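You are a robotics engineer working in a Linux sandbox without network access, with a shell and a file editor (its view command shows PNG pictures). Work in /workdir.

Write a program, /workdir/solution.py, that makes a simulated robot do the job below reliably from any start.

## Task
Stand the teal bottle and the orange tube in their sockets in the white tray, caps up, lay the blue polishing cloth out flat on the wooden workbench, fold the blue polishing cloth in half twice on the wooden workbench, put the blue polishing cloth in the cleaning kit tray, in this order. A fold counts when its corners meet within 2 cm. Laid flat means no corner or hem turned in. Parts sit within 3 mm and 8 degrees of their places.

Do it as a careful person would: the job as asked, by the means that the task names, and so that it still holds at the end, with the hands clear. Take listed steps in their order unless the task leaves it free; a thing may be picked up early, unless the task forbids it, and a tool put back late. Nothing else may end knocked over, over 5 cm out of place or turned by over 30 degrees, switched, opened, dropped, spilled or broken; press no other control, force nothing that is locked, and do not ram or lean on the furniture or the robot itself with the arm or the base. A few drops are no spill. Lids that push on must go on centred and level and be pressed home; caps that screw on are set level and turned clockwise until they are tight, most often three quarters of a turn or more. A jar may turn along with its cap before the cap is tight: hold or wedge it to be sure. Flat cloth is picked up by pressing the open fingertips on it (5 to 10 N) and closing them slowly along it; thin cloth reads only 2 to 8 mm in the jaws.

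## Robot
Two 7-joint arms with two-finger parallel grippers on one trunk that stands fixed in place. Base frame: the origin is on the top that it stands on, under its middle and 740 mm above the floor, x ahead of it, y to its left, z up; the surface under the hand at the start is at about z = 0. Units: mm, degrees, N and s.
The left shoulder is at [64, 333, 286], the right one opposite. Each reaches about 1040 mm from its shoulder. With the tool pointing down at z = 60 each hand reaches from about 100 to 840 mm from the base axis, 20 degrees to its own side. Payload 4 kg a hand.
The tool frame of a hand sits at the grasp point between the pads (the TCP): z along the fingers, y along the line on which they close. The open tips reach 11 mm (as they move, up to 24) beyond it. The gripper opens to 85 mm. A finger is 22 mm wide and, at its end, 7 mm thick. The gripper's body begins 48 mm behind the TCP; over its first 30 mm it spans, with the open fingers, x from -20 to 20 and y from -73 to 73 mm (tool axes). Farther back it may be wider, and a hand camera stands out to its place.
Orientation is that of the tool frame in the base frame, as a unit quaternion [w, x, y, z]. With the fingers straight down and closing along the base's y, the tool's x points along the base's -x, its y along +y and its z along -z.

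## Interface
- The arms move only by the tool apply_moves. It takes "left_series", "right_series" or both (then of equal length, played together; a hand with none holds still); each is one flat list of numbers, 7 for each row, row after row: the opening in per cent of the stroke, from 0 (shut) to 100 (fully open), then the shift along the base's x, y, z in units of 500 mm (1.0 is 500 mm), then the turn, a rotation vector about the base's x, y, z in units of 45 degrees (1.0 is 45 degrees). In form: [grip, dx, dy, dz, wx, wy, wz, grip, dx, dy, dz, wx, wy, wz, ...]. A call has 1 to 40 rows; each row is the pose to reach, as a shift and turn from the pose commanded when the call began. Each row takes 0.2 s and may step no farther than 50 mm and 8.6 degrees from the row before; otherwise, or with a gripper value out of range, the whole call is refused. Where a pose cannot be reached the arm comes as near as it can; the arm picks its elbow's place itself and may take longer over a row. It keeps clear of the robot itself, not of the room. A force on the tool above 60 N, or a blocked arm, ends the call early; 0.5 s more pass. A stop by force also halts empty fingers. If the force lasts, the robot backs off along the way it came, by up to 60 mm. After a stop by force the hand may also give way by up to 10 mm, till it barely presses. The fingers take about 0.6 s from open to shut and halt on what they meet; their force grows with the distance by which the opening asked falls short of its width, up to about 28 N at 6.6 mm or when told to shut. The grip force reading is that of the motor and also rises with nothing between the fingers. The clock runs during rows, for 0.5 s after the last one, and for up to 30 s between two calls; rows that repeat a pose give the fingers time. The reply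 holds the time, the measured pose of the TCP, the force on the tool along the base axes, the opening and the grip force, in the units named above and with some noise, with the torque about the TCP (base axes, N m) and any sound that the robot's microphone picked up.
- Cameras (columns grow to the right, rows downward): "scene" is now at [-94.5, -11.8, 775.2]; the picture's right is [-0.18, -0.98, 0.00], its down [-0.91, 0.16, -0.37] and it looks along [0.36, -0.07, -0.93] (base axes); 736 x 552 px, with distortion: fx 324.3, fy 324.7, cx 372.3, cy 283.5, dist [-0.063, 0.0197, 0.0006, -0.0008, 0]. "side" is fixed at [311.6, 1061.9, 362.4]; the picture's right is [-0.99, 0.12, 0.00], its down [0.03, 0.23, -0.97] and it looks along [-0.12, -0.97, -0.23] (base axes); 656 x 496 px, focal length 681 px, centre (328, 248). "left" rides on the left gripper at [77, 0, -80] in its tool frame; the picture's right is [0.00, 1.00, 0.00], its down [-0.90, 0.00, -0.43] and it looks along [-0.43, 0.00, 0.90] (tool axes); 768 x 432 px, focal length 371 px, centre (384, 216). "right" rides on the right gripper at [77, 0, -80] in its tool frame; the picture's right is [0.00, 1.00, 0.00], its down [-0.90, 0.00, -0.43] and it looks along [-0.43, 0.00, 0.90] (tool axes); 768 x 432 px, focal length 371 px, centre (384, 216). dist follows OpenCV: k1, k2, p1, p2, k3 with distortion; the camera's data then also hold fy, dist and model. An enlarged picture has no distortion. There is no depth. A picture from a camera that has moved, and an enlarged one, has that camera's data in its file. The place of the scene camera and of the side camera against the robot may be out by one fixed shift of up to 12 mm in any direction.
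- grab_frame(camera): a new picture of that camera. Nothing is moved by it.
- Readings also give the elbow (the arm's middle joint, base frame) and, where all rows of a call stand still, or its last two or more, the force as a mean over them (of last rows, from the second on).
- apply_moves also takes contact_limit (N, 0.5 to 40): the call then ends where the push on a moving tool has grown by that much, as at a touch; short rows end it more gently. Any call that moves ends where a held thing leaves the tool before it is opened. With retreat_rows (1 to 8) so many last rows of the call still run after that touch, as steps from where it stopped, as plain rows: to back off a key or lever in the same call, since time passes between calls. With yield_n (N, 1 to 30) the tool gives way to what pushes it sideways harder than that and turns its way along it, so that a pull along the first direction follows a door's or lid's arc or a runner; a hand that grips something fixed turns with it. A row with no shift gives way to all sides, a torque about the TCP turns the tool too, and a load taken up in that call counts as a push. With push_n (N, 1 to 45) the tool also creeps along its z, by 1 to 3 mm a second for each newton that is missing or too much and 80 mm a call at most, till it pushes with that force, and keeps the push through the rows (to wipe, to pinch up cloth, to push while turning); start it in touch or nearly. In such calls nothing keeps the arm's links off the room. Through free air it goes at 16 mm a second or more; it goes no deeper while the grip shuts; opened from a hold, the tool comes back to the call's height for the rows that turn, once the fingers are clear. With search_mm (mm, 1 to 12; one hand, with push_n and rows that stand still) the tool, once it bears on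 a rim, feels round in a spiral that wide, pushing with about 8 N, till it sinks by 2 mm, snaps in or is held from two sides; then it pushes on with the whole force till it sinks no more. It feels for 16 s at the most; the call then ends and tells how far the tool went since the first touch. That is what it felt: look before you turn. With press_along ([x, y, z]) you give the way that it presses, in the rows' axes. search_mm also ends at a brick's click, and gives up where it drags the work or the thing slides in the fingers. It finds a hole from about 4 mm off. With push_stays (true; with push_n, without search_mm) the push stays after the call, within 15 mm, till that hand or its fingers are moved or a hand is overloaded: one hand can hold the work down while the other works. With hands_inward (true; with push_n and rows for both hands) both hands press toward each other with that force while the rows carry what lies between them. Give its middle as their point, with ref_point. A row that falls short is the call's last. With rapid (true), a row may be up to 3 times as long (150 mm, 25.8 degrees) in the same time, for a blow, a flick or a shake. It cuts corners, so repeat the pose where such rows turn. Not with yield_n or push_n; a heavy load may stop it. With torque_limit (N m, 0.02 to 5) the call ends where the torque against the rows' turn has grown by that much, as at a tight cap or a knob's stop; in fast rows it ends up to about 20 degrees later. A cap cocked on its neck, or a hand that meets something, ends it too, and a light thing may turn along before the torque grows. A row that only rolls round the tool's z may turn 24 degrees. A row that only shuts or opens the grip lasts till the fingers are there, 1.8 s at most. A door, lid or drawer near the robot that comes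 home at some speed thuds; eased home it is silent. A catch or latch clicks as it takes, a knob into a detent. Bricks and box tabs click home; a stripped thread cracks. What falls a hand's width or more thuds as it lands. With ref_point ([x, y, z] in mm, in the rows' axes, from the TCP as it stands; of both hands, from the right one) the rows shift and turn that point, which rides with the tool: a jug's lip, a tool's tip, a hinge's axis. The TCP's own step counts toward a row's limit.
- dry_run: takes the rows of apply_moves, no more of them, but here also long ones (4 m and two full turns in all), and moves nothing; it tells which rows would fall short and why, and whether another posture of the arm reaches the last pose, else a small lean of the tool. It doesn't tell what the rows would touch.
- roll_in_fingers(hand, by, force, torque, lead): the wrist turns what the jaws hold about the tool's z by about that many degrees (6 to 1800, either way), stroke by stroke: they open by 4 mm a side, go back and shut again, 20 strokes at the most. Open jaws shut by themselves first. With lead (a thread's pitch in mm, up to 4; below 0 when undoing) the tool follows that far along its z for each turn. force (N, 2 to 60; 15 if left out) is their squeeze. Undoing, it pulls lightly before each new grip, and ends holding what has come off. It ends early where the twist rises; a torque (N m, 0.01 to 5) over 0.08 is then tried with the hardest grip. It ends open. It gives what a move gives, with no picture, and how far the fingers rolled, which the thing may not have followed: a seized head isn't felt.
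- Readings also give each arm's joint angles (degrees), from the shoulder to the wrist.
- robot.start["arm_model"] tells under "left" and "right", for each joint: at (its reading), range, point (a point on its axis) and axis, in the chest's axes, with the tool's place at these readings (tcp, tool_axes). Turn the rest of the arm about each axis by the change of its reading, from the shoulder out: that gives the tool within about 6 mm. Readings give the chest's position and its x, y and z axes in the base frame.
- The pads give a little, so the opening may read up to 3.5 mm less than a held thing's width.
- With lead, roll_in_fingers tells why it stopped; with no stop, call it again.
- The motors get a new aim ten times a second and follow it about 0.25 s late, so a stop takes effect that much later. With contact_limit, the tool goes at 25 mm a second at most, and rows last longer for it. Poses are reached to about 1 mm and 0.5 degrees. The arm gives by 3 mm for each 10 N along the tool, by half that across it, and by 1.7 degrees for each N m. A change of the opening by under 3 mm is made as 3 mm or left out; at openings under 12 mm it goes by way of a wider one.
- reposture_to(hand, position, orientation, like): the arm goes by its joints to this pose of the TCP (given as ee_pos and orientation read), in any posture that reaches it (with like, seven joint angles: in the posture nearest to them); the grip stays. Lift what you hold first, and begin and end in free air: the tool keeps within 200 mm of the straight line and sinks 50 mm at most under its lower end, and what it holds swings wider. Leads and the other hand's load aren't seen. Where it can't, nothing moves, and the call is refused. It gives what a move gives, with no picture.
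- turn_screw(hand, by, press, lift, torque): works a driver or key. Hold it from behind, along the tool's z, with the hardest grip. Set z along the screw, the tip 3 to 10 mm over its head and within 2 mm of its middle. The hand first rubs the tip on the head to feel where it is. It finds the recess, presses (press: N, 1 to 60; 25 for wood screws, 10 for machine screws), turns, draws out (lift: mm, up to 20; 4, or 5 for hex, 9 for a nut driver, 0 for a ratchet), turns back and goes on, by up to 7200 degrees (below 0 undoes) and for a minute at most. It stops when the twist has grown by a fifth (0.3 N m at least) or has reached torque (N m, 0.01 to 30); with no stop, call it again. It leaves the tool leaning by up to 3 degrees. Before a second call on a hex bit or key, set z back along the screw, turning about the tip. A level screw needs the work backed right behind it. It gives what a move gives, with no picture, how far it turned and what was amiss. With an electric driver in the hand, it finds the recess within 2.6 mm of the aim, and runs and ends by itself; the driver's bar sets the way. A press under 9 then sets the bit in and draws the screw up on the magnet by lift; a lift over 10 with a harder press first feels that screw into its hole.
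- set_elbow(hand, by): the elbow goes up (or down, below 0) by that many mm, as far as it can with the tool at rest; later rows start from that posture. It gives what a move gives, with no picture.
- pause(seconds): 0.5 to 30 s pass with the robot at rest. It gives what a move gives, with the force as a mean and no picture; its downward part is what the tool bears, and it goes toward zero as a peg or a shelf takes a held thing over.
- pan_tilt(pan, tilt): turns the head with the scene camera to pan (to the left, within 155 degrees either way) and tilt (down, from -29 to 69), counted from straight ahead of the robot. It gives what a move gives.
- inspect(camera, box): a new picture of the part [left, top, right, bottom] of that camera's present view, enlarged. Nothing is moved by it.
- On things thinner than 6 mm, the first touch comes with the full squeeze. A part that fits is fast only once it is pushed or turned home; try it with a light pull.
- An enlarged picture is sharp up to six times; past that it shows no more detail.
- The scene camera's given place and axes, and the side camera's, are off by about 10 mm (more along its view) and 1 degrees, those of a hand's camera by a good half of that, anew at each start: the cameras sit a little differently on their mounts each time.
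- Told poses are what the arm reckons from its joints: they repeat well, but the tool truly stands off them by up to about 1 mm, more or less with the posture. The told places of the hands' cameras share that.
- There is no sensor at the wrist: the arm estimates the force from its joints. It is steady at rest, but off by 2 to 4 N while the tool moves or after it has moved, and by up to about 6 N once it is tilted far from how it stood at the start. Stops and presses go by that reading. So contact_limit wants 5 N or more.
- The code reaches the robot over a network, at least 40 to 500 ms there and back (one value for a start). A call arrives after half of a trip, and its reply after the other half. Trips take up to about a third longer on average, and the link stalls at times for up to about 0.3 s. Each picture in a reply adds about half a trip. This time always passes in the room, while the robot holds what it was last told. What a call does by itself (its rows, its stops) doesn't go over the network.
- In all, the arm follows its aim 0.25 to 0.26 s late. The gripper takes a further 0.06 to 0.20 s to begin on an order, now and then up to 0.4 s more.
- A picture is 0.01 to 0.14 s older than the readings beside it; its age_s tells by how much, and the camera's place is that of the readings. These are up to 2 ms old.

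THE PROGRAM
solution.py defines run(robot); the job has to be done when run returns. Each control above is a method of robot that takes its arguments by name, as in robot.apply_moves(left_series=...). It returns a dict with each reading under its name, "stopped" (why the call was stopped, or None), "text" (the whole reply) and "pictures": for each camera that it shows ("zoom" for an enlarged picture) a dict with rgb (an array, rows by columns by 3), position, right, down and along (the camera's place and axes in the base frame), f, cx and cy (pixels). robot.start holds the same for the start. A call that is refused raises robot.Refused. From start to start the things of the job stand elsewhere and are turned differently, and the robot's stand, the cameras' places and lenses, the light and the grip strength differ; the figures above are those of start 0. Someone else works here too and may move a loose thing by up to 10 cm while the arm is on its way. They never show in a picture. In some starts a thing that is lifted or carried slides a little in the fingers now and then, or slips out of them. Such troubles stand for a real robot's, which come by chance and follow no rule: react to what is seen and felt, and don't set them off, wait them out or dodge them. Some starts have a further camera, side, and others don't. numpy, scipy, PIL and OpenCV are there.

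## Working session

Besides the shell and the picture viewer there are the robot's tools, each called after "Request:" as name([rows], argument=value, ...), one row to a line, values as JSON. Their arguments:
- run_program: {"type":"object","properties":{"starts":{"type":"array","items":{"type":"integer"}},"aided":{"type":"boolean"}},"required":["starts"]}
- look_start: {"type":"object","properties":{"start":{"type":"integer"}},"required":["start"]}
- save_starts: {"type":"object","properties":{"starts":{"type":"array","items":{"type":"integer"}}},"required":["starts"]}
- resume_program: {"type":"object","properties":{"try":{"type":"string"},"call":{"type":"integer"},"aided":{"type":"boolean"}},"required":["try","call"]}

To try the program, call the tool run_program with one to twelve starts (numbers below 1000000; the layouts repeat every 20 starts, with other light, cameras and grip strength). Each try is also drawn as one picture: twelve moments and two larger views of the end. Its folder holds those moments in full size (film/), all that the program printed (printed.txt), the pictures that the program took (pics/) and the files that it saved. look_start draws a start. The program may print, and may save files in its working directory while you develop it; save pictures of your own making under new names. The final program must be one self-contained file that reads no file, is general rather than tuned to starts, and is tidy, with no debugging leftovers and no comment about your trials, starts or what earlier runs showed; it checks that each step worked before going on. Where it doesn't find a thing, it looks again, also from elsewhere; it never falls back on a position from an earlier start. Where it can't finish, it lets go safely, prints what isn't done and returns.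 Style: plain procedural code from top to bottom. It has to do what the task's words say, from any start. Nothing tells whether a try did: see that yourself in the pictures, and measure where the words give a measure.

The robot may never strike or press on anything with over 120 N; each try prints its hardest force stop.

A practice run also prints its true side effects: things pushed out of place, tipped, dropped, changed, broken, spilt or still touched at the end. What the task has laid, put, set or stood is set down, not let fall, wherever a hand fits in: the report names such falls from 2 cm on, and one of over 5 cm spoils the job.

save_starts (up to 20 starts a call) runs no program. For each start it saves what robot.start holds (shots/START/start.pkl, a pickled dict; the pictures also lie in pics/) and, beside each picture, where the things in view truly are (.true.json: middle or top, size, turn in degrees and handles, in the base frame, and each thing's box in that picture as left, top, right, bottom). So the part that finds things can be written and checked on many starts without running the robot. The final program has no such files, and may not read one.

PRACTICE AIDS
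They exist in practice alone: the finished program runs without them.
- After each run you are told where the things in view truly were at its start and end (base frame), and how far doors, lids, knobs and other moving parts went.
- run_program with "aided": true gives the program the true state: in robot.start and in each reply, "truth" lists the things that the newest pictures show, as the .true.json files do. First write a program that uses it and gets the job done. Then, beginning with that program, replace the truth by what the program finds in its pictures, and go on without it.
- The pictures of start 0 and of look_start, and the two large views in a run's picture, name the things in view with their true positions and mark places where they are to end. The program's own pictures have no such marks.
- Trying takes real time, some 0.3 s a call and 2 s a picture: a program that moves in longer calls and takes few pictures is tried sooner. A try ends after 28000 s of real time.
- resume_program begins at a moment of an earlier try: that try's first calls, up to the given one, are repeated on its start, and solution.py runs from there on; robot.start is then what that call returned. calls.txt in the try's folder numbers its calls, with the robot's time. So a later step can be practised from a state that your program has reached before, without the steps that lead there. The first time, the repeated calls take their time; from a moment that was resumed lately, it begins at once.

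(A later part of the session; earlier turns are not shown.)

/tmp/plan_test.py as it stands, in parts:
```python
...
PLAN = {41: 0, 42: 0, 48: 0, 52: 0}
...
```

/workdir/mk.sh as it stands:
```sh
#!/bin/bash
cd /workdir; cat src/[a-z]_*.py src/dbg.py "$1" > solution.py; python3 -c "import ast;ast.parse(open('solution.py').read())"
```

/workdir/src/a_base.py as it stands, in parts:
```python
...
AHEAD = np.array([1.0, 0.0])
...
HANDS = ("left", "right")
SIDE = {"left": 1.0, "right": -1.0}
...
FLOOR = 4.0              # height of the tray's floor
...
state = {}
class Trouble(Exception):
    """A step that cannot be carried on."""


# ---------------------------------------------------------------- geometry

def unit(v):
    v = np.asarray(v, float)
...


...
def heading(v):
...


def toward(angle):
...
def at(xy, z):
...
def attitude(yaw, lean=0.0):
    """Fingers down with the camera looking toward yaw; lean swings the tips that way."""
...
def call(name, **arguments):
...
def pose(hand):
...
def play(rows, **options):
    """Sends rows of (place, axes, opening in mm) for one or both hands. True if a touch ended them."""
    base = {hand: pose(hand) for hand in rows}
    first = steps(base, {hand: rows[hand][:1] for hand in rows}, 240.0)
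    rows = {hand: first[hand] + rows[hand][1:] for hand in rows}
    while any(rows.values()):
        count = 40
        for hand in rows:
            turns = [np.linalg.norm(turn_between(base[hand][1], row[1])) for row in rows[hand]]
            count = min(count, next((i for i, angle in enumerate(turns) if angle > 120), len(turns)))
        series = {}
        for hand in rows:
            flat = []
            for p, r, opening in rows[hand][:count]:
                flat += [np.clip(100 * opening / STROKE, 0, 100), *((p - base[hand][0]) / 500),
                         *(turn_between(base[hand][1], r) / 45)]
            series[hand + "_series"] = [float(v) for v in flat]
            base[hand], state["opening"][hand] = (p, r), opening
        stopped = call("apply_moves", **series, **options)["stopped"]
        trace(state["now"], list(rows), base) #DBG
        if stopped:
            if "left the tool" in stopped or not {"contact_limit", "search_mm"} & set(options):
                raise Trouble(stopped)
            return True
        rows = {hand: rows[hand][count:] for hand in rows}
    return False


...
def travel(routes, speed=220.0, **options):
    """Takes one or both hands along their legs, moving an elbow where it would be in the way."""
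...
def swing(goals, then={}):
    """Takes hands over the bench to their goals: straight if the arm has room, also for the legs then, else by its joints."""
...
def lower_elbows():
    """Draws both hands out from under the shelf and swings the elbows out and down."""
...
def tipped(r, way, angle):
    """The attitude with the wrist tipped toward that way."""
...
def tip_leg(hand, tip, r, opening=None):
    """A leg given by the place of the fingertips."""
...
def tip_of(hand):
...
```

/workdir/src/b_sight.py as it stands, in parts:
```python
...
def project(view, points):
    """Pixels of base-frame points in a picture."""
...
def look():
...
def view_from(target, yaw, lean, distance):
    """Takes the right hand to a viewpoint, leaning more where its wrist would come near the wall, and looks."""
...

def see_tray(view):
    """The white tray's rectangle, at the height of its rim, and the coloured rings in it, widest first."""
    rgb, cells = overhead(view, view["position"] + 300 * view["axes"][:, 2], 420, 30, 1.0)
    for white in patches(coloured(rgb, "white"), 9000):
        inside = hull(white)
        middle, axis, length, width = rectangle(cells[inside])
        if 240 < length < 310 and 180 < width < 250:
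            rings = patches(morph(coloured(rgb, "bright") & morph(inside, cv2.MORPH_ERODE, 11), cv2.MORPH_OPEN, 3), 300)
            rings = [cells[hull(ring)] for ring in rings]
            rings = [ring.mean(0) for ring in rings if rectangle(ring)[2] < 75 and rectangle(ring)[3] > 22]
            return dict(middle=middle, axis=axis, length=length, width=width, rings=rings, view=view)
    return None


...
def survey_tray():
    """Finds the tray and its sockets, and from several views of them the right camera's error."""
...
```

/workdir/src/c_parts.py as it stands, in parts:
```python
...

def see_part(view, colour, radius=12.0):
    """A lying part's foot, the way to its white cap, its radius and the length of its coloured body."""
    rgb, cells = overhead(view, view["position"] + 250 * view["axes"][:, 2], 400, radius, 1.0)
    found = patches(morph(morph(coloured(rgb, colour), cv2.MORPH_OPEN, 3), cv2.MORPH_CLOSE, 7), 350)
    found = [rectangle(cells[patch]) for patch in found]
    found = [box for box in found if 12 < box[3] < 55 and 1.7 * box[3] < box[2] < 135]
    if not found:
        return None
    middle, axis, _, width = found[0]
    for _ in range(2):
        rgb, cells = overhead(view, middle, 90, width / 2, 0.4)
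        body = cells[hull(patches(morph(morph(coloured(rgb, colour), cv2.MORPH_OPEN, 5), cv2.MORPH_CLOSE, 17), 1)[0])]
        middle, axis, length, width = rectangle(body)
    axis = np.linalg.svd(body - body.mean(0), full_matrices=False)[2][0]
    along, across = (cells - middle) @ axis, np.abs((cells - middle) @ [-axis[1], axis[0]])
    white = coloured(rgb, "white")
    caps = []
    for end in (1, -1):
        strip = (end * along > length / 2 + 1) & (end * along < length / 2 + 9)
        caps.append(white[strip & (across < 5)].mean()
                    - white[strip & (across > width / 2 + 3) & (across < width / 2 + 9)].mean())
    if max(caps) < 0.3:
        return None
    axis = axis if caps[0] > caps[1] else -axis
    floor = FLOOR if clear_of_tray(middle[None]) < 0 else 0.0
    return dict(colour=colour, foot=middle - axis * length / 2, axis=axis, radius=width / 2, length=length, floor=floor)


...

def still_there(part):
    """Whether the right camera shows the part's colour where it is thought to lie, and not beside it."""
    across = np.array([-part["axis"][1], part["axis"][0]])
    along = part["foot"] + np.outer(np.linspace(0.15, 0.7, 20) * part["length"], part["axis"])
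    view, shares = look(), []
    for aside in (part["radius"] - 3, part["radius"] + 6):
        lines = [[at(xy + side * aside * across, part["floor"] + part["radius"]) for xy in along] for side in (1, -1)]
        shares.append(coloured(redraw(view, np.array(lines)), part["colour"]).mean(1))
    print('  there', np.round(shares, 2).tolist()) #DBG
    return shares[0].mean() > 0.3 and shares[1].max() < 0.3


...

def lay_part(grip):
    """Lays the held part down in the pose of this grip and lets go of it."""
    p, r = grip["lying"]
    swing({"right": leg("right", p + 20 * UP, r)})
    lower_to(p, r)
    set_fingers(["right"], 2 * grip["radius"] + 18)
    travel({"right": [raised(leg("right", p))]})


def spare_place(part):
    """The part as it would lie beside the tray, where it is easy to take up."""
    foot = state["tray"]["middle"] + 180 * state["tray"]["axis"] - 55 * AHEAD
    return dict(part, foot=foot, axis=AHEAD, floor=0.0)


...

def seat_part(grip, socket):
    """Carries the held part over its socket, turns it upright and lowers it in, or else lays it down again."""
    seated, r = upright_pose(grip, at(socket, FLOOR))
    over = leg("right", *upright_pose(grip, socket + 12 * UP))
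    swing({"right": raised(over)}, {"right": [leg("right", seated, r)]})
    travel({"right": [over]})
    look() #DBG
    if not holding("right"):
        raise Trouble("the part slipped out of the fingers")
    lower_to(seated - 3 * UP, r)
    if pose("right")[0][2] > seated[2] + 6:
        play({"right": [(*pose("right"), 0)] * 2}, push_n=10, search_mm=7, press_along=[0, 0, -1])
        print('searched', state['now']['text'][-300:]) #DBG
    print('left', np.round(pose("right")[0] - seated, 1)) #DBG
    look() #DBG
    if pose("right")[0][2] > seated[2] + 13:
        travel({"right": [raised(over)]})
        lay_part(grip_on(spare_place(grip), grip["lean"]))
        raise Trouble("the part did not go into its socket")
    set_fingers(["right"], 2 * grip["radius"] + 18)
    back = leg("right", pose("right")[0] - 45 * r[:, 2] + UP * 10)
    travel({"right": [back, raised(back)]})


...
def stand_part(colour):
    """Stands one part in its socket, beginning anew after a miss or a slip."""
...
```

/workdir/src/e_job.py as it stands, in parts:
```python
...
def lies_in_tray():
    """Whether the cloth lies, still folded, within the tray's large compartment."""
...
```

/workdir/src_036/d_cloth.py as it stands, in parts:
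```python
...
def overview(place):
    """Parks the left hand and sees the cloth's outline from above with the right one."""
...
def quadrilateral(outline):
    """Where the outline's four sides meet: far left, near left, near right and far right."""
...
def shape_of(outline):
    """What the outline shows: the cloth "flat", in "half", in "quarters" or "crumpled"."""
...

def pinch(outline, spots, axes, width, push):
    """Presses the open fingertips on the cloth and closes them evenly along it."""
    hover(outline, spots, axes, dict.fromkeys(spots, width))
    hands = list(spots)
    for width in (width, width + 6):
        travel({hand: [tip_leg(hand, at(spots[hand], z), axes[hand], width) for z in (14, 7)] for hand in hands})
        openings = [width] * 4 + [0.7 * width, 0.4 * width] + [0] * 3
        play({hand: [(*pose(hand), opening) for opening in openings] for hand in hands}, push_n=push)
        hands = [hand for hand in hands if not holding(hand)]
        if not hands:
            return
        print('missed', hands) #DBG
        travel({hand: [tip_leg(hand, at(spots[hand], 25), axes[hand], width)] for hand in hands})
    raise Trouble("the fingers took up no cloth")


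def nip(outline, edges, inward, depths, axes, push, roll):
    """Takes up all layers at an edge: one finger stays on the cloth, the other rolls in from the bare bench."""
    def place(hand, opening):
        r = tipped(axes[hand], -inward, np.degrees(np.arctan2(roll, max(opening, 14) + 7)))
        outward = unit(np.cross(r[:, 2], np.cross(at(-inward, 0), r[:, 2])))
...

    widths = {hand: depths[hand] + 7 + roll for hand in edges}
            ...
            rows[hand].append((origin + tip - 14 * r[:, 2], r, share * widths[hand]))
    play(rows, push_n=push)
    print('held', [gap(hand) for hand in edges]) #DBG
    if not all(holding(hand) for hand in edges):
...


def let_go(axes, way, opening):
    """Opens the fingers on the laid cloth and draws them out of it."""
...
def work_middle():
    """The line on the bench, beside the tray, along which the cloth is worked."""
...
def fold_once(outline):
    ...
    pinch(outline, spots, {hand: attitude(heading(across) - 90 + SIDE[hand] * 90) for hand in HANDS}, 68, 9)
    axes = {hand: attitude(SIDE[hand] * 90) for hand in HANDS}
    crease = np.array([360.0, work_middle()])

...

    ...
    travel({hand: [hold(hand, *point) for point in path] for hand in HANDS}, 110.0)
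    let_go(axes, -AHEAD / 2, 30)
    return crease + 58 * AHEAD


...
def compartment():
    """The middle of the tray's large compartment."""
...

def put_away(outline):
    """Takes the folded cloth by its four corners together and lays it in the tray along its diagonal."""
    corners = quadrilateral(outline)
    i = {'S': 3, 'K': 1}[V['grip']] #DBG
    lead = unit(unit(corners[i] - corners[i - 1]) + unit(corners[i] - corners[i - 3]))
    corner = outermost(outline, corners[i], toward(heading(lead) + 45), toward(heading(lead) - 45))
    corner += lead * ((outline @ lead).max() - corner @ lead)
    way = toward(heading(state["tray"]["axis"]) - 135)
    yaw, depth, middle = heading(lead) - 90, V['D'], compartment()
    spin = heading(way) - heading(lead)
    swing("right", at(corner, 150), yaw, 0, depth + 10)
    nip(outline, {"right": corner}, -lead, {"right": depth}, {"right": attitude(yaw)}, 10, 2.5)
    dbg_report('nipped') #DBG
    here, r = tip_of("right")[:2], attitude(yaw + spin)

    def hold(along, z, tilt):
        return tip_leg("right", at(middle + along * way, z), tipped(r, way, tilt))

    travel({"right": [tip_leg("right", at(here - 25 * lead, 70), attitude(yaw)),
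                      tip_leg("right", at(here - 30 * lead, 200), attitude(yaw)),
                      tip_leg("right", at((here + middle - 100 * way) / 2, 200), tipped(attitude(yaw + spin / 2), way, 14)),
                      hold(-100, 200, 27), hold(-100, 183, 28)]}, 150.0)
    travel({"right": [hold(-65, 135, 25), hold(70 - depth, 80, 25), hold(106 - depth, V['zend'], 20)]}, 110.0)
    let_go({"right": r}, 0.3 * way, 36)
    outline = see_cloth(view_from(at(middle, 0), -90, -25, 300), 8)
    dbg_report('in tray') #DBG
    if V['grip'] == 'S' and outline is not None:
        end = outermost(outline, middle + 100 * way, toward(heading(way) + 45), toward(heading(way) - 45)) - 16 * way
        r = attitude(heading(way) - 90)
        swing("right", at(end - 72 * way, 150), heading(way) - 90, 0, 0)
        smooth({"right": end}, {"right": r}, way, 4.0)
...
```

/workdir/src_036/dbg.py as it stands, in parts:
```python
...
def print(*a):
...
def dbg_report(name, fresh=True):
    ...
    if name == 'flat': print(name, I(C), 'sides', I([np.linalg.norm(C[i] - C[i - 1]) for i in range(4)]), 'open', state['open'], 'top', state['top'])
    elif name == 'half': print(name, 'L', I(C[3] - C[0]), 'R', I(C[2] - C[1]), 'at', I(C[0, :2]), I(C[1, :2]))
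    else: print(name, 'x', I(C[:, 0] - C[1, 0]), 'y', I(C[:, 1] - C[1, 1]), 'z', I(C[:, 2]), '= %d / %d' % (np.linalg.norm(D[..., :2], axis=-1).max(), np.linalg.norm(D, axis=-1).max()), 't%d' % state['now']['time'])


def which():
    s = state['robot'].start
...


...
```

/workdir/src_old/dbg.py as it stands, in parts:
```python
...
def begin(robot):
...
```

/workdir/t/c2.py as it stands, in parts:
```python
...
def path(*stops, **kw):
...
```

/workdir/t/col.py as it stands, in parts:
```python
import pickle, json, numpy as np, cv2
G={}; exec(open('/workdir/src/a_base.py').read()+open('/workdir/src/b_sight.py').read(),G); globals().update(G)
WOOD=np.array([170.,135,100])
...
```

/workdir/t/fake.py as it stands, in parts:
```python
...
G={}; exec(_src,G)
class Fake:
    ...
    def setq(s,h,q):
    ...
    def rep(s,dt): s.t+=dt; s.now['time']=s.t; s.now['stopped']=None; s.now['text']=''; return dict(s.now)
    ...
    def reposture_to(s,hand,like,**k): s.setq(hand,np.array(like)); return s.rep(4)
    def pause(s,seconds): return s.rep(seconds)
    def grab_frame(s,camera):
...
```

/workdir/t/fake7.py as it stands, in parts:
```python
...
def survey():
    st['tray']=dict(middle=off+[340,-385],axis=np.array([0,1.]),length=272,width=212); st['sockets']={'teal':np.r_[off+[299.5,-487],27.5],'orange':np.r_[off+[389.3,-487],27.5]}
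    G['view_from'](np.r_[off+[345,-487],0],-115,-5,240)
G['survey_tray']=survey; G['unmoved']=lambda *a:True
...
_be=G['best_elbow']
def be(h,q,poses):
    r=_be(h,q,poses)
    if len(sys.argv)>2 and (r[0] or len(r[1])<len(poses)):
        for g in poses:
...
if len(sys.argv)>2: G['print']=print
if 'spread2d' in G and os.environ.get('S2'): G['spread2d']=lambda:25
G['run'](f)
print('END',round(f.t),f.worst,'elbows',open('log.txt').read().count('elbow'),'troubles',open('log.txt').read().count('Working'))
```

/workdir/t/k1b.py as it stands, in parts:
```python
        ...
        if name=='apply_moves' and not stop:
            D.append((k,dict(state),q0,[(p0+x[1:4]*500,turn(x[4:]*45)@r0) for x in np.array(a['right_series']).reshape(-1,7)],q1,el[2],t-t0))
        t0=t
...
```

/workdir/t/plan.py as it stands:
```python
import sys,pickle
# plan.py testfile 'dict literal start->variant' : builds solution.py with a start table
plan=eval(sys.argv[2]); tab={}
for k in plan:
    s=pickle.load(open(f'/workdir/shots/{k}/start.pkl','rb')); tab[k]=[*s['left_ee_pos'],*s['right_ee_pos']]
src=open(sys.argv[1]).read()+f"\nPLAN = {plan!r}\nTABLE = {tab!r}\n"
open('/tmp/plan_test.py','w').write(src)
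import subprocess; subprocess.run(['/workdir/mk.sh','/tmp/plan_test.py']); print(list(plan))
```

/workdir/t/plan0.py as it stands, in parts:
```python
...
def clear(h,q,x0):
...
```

```bash
cd /workdir && python3 - <<'EOF'
s=open('src/a_base.py').read()
s=s.replace('''    """A step that cannot be carried on."""
''','''    """A step that cannot be carried on."""


class Slip(Trouble):
    """What the fingers held has left them."""
''')
s=s.replace('''            if "left the tool" in stopped or not {"contact_limit", "search_mm"} & set(options):
                raise Trouble(stopped)
''','''            if "left the tool" in stopped:
                raise Slip(stopped)
            if not {"contact_limit", "search_mm"} & set(options):
                raise Trouble(stopped)
''')
open('src/a_base.py','w').write(s)
s=open('src/d_cloth.py').read()
s=s.replace('''def pinch(outline''','''def gather(rows, push):
    """Plays rows that close pressed fingers on the cloth. A pleat that gives way between them is no slip."""
    try:
        play(rows, push_n=push)
    except Slip:
        play({hand: [(*pose(hand), 0)] * 3 for hand in rows}, push_n=push)


def pinch(outline''')
s=s.replace("play({hand: [(*pose(hand), opening) for opening in openings] for hand in hands}, push_n=push)","gather({hand: [(*pose(hand), opening) for opening in openings] for hand in hands}, push)")
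s=s.replace('''    play(rows, push_n=push)
    print('held\'''','''    gather(rows, push)
    print('held\'''')
s=s.replace('''    axes = {hand: attitude(SIDE[hand] * 90) for hand in HANDS}
''','''    dbg_pinched() #DBG
    axes = {hand: attitude(SIDE[hand] * 90) for hand in HANDS}
''')
s=s.replace('''    let_go(axes, -AHEAD / 2, 30)
''','''    dbg_report('half held') #DBG
    let_go(axes, -AHEAD / 2, 30)
''')
a=s.index('def put_away(')
s=s[:a]+'''def put_away(outline):
    """Takes the folded cloth by its last crease, draws it over the tray's rim and lays it inside."""
    far_left, near_left, _, _ = quadrilateral(outline)
    lead = toward(heading(far_left - near_left) + 90)
    edge = far_left + V['along'] * (near_left - far_left)
    beside = outline[np.abs((outline - edge) @ unit(far_left - near_left)) < 14]
    edge = edge + lead * ((beside @ lead).max() - edge @ lead)
    way = toward(heading(state["tray"]["axis"]) - 90)
    rim = compartment() - state["tray"]["width"] / 2 * way + (0.5 - V['along']) * 135 * toward(heading(way) - 90)
    yaw, depth = heading(lead) - 90, V['D']
    tail = edge @ lead - (outline @ lead).min() - depth
    first, last = attitude(yaw), attitude(heading(way) - 90)

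    def hold(inside, z, tilt):
        return tip_leg("right", at(rim + inside * way, z), tipped(last, way, tilt), 0)

    here = edge - depth * lead
    carry = [tip_leg("right", at(here - 20 * lead, 60), first, 0), tip_leg("right", at(here - 30 * lead, tail + 60), first, 0),
             hold(-30, tail + 60, 28), hold(-25, tail + 12, 30)]
    lay = [hold(40, tail - 5, 25), hold(72, 62, 20), hold(tail + 5, 35, 15), hold(tail + 32, FLOOR + 8, 15)]
    swing({"right": tip_leg("right", at(here, 120), first, depth + 10)}, {"right": [tip_leg("right", at(here, 0), first)] + carry + lay})
    nip(outline, {"right": edge}, -lead, {"right": depth}, {"right": first}, 10, V['roll'])
    dbg_report('  nipped') #DBG
    travel({"right": carry}, 150.0)
    dbg_hang() #DBG
    travel({"right": lay}, 100.0)
    dbg_report('  laid') #DBG
    let_go({"right": last}, 0.3 * way, 30)
    return compartment()
'''
open('src/d_cloth.py','w').write(s)
s=open('src/dbg.py').read()
s=s.replace("    elif name == 'half':","    elif name.startswith('half'):")
s=s.replace('''def which():''','''def dbg_pinched():
    if 'true' not in state: return
    look(); C = state['true']; l, r = tip_of('left'), tip_of('right')
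    d = lambda c, t: abs(c[0] - t[0])
    print('pinched far-near L %d (%d %d) R %d (%d %d)' % (d(C[3], l) - d(C[0], l), d(C[3], l), d(C[0], l), d(C[2], r) - d(C[1], r), d(C[2], r), d(C[1], r)))


def dbg_hang():
    if 'true' not in state: return
    call('grab_frame', camera='scene')
    dbg_report('  hang')


def zoom(view, point, half):
    u, v = project(view, point); k = view['f'] * half / np.linalg.norm(view['position'] - point)
    try: call('inspect', camera='right', box=[int(u - k * 16 / 9), int(v - k), int(u + k * 16 / 9), int(v + k)])
    except Trouble as e: print('  ', e)


def which():''')
open('src/dbg.py','w').write(s)
EOF
cat > t/r3.py <<'EOF'


V = dict(twist={'left': -28, 'right': 6}, slant=30, tilt=-25, side=18, short=4, depth=45, rounds=3, skip=('opened', 'laid'), along=0.5, D=42, roll=2.5, N=0)


def spread2d():
    C = state['true']; return np.linalg.norm((C[:, None] - C[None])[..., :2], axis=-1).max()


def bench_n(outline):
    _, a, b, _ = quadrilateral(outline)
    lead = toward(heading(a - b) + 90)
    edge = (a + b) / 2
    beside = outline[np.abs((outline - edge) @ unit(a - b)) < 14]
    edge = edge + lead * ((beside @ lead).max() - edge @ lead)
    depth = V['N']; tail = edge @ lead - (outline @ lead).min() - depth
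    first, last = attitude(heading(lead) - 270), attitude(-90)
    here = edge - depth * lead
    end = np.array([385., work_middle() - 75])
    def hold(short, z, tilt): return tip_leg("right", at(end + short * AHEAD, z), tipped(last, -AHEAD, tilt), 0)
    swing({"right": tip_leg("right", at(here, 120), first, depth + 10)})
    nip(outline, {"right": edge}, -lead, {"right": depth}, {"right": first}, 10, V['roll'])
    dbg_report('  nipped')
    travel({"right": [tip_leg("right", at(here - 20 * lead, 60), first), tip_leg("right", at(here - 30 * lead, tail + 50), first), hold(190, tail + 30, 18)]}, 150.0)
    dbg_hang()
    travel({"right": [hold(170, tail + 4, 18), hold(85, tail - 22, 18), hold(40, 45, 15), hold(12, 20, 15), hold(0, 8, 15)]}, 110.0)
    dbg_report('  laid')
    let_go({"right": last}, -0.3 * AHEAD, 30)
    return end + 30 * AHEAD


def run(robot):
    begin(robot)
    mode = PLAN[which()]
    print('V', mode)
    try:
        lower_elbows()
        survey_tray()
        if mode == 'parts':
            for colour in ('orange', 'teal'):
                stand_part(colour)
                print('stood', colour, state['now']['time'])
            return
        V.update(mode)
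        place = np.array([380.0, work_middle()])
        for name, action in (('flat', spread), ('half', fold_once), ('quarters', fold_again)):
            outline = overview(place) if name == 'flat' else outline
            place = action(outline)
            outline = overview(place)
            shape_of(outline)
            dbg_report(name, False)
            q = quadrilateral(outline)
            if name != 'flat':
                view = look()
                for i in (0, 3) if name == 'half' else (3,):
                    zoom(view, at(q[i] + 25 * unit(q.mean(0) - q[i]), 3), 50)
        view = view_from(at(q[3] + 30 * unit(q.mean(0) - q[3]), 3), 135 - 360, 15, 230)
        zoom(view, at(q[3] + 20 * unit(q.mean(0) - q[3]), 3), 45)
        if V['N'] and spread2d() < 45:
            outline = overview(bench_n(outline))
            dbg_report('moved', False)
        if spread2d() > 45: return
        put_away(outline)
        print(lies_in_tray())
        dbg_report('in tray')
    except Trouble as e:
        print('TROUBLE', e)
EOF
python3 - <<'EOF'
s=open('/workdir/t/fake7.py').read()
s=s.replace("G['view_from'](np.r_[off+[345,-487],0],-115,-5,240)","G['view_from'](np.r_[off+[345,-487],0],-115,-5,250)")
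s=s.replace("""def be(h,q,poses):
    r=_be(h,q,poses)
    if len(sys.argv)>2 and (r[0] or len(r[1])<len(poses)):""","""def be(h,q,poses):
    r=_be(h,q,poses)
    if len(sys.argv)>2 and (r[0] or r[1]<len(poses)):""")
s=s.replace("'elbows',","'rep',open('log.txt').read().count('reposture'),'elbows',")
s=s.replace("if 'spread2d' in G and os.environ.get('S2')","if 'spread2d' in G")
open('/workdir/t/fake7.py','w').write(s)
s=open('/workdir/t/fake.py').read()
s=s.replace("    def pause(s,seconds)","    def inspect(s,**k): return {}\n    def pause(s,seconds)")
open('/workdir/t/fake.py','w').write(s)
EOF
python3 t/plan.py t/r3.py "{41:dict(N=42),43:dict(N=42),57:dict(N=42)}"; cd /tmp; for k in 41 43 57; do python3 /workdir/t/fake7.py $k | grep -v "^shape\|^flat\|^half\|^quart\|^held\|^near\|^nipp\|^pinch\|^corn"; done
```

```text
[41, 43, 57]
V {'N': 42}
== spread 23
== fold_once 21
apart 89
== fold_again 38
moved x 0 0 0 0 y 0 0 0 0 z 13 13 13 13 = 0 / 0 t152
== put_away 22
reach 73
True
in tray x 0 0 0 0 y 0 0 0 0 z 13 13 13 13 = 0 / 0 t175
END 176 (2.0, 'left', 108) rep 7 elbows 12 troubles 0
V {'N': 42}
== spread 25
== fold_once 21
apart 89
== fold_again 30
moved x 0 0 0 0 y 0 0 0 0 z 13 13 13 13 = 0 / 0 t148
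== put_away 22
reach 73
True
in tray x 0 0 0 0 y 0 0 0 0 z 13 13 13 13 = 0 / 0 t171
END 171 (0.9, 'left', 107) rep 7 elbows 9 troubles 0
V {'N': 42}
== spread 23
== fold_once 21
apart 89
== fold_again 38
moved x 0 0 0 0 y 0 0 0 0 z 13 13 13 13 = 0 / 0 t152
== put_away 20
reach 73
True
in tray x 0 0 0 0 y 0 0 0 0 z 13 13 13 13 = 0 / 0 t173
END 174 (2.3, 'left', 43) rep 6 elbows 12 troubles 0
```

```bash
cd /tmp && cat > /workdir/t/fake8.py <<'EOF'
import sys,os; sys.path.insert(0,'/workdir/t')
from fake import *
st=G['state']; rng=np.random.default_rng(int(sys.argv[1])); out=[]
G['print']=lambda *a: out.append(' '.join(map(str,a))) if not str(a[0]).startswith(' ') else None
class F2(Fake):
    def reposture_to(s,hand,like,**k):
        q0=G['joints'](hand); P=[G['forward'](hand,q0+t*(np.array(like)-q0)) for t in np.linspace(0,1,21)]
        if s.t>20:
            z=min(min(p[2],(p+r@G['CAMERA'])[2]) for p,r,_,_ in P); el=max(x[2][[3,5],2].max() for x in P); wx=max(x[2][[3,5],0].max() for x in P)
            a,b=P[0][0],P[-1][0]; dev=max(np.linalg.norm(p-a-np.clip((p-a)@(b-a)/max((b-a)@(b-a),1),0,1)*(b-a)) for p,_,_,_ in P)
            s.R.append((z,el,wx-st['wall'],dev,np.abs(like-q0).max(),min(x[2][3,2] for x in P)))
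        s.setq(hand,np.array(like)); return s.rep(1+np.abs(like-q0).max()/20)
    def apply_moves(s,**kw):
        r=super().apply_moves(**kw)
        if 'right_series' in kw and kw['right_series'][-7]==0: r['right_finger_gap']=s.now['right_finger_gap']=s.width
        return r
RR=[]
for n in range(int(sys.argv[2])):
    k=rng.choice([41,43,57]); off=np.array({3:(0,50),17:(-50,-50)}.get(k%20,(0,0)),float)
    f=F2(k,[[[296,162,13]]*4]*2); f.R=[]; st.pop('gain',0); G['begin'](f); G['lower_elbows'](); f.t=25
    st['tray']=dict(middle=off+[340,-385],axis=np.array([0,1.]),length=272,width=212); st['sockets']={'teal':np.r_[off+[299.5,-487],27.5],'orange':np.r_[off+[389.3,-487],27.5]}
    st['wall']=715+off[0]
    G['view_from'](np.r_[off+[345,-487],0],-115,-5,250)
    wild=n%2; out.clear(); desc=[]
    for c,xy,h,rad,L in (('orange',(330,-205),90,9.3,51),('teal',(rng.uniform(420,480),-197),rng.uniform(-22,22),16,87)):
        xy=off+xy+(rng.uniform(-90,90,2) if wild else 0); xy[0]=min(xy[0],620+off[0]); h=rng.uniform(-180,180) if wild else h
        part=dict(colour=c,foot=xy-G['toward'](h)*L*.6,axis=G['toward'](h),radius=rad,length=L,floor=0.); cur=[part]; f.width=2*rad; done=[0]
        G['see_part']=lambda v,c:cur[0]; G['still_there']=lambda p:True; G['see_tray']=lambda v:dict(st['tray'],view=v)
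        if 'o' not in G: G['o']=G['lay_part'],G['seat_part']
        def lay(g): G['o'][0](g); cur[0]=G['spare_place'](part); desc.append('relaid')
        def seat(g,s): G['o'][1](g,s); done[0]=1
        G['lay_part'],G['seat_part'],G['stands']=lay,seat,lambda v,c:done[0]
        desc.append('%s %s %d'%(c,np.round(xy),h))
        try: G['stand_part'](c)
        except G['Trouble'] as e: out.append('FAIL '+str(e))
    RR+=f.R
    print(k,desc,'t%d'%(f.t-25),f.worst,len(f.R),set(x for x in out if not x.startswith('left')))
R=np.array(RR); print('min z',R[:,0].min(),'max el',R[:,1].max(),'wall',R[:,2].max(),'dev',np.sort(R[:,3])[-4:],'dq',R[:,4].mean(),R[:,4].max(),'min el',R[:,5].min())
EOF
time python3 /workdir/t/fake8.py 0 24
```

```text
57 ['orange [ 280. -255.] 90', 'teal [ 386. -247.] -20'] t93 (1.3, 'right', 37) 10 set()
43 ['orange [ 404. -136.] 82', 'teal [429. -69.] 113'] t83 (1.3, 'right', 39) 9 set()
57 ['orange [ 280. -255.] 90', 'teal [ 421. -247.] -20'] t91 (1.3, 'right', 37) 10 set()
41 ['orange [ 395. -198.] -72', 'teal [ 450. -282.] -135'] t88 (1.3, 'right', 38) 7 set()
41 ['orange [ 330. -205.] 90', 'teal [ 459. -197.] 5'] t88 (1.3, 'right', 38) 9 set()
57 ['orange [ 367. -222.] 54', 'teal [ 427. -267.] -131'] t76 (1.3, 'right', 37) 8 set()
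43 ['orange [ 330. -155.] 90', 'teal [ 452. -147.] -8'] t91 (1.3, 'right', 39) 9 set()
57 ['orange [ 358. -281.] 25', 'teal [ 367. -230.] -58'] t100 (1.3, 'right', 37) 10 set()
57 ['orange [ 280. -255.] 90', 'teal [ 423. -247.] -12'] t90 (1.3, 'right', 37) 10 set()
43 ['orange [ 390. -103.] -93', 'teal [ 525. -226.] -58'] t85 (1.3, 'right', 39) 8 set()
43 ['orange [ 330. -155.] 90', 'teal [ 447. -147.] 13'] t89 (1.3, 'right', 39) 9 set()
41 ['orange [ 313. -259.] -147', 'relaid', 'teal [ 448. -233.] 61'] t126 (1.3, 'right', 38) 11 set()
57 ['orange [ 280. -255.] 90', 'teal [ 427. -247.] -5'] t90 (1.3, 'right', 37) 10 set()
41 ['orange [ 407. -216.] 163', 'teal [ 426. -210.] 43'] t81 (1.3, 'right', 38) 9 set()
43 ['orange [ 330. -155.] 90', 'teal [ 477. -147.] -1'] t88 (1.3, 'right', 39) 9 set()
57 ['orange [ 285. -204.] -30', 'teal [ 458. -209.] 155'] t88 (1.3, 'right', 37) 10 set()
41 ['orange [ 330. -205.] 90', 'teal [ 464. -197.] 18'] t86 (1.3, 'right', 38) 9 set()
41 ['orange [ 395. -118.] 164', 'teal [ 415. -112.] 140'] t76 (1.3, 'right', 38) 9 set()
43 ['orange [ 330. -155.] 90', 'teal [ 449. -147.] -11'] t91 (1.3, 'right', 39) 9 set()
57 ['orange [ 238. -248.] -20', 'teal [ 496. -330.] 83'] t90 (1.3, 'right', 37) 10 set()
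41 ['orange [ 330. -205.] 90', 'teal [ 422. -197.] 9'] t88 (1.3, 'right', 38) 9 set()
43 ['orange [332. -78.] -156', 'teal [ 482. -225.] -56'] t89 (1.3, 'right', 39) 9 set()
41 ['orange [ 330. -205.] 90', 'teal [ 478. -197.] 2'] t87 (1.3, 'right', 38) 9 set()
43 ['orange [ 400. -204.] -135', 'teal [ 397. -131.] 19'] t78 (1.3, 'right', 39) 7 set()
min z 114.54230356828683 max el 693.7462702922755 wall -100.35998477722865 dev [66.93134701 70.30433969 72.72877898 90.58946529] dq 101.36091730566552 261.22477910825944 min el 284.7105696341044
real	0m19.442s
user	0m18.967s
sys	0m0.427s
```

```bash
cd /tmp && sed -i "s/G\['lower_elbows'\](); f.t=25/G['lower_elbows'](); f.t=25; f.R=[]/" /workdir/t/fake8.py && python3 /workdir/t/fake8.py 1 16 | tail -1; cd /workdir; python3 t/plan.py t/r3.py "{24:'parts',57:'parts',54:'parts',55:'parts',41:dict(N=42),42:dict(N=50,D=50),43:dict(N=42,along=.35),48:dict(N=36,D=36),51:dict(D=42),52:dict(D=50),56:dict(D=42,along=.33),58:dict(D=36)}"
```

```text
min z 117.21357850975318 max el 550.6078372424068 wall -99.22158782741019 dev [59.99927235 60.06748655 60.54615028 63.63414047] dq 111.73129303636655 274.29946993707176 min el 309.718484920896
[24, 57, 54, 55, 41, 42, 43, 48, 51, 52, 56, 58]
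```

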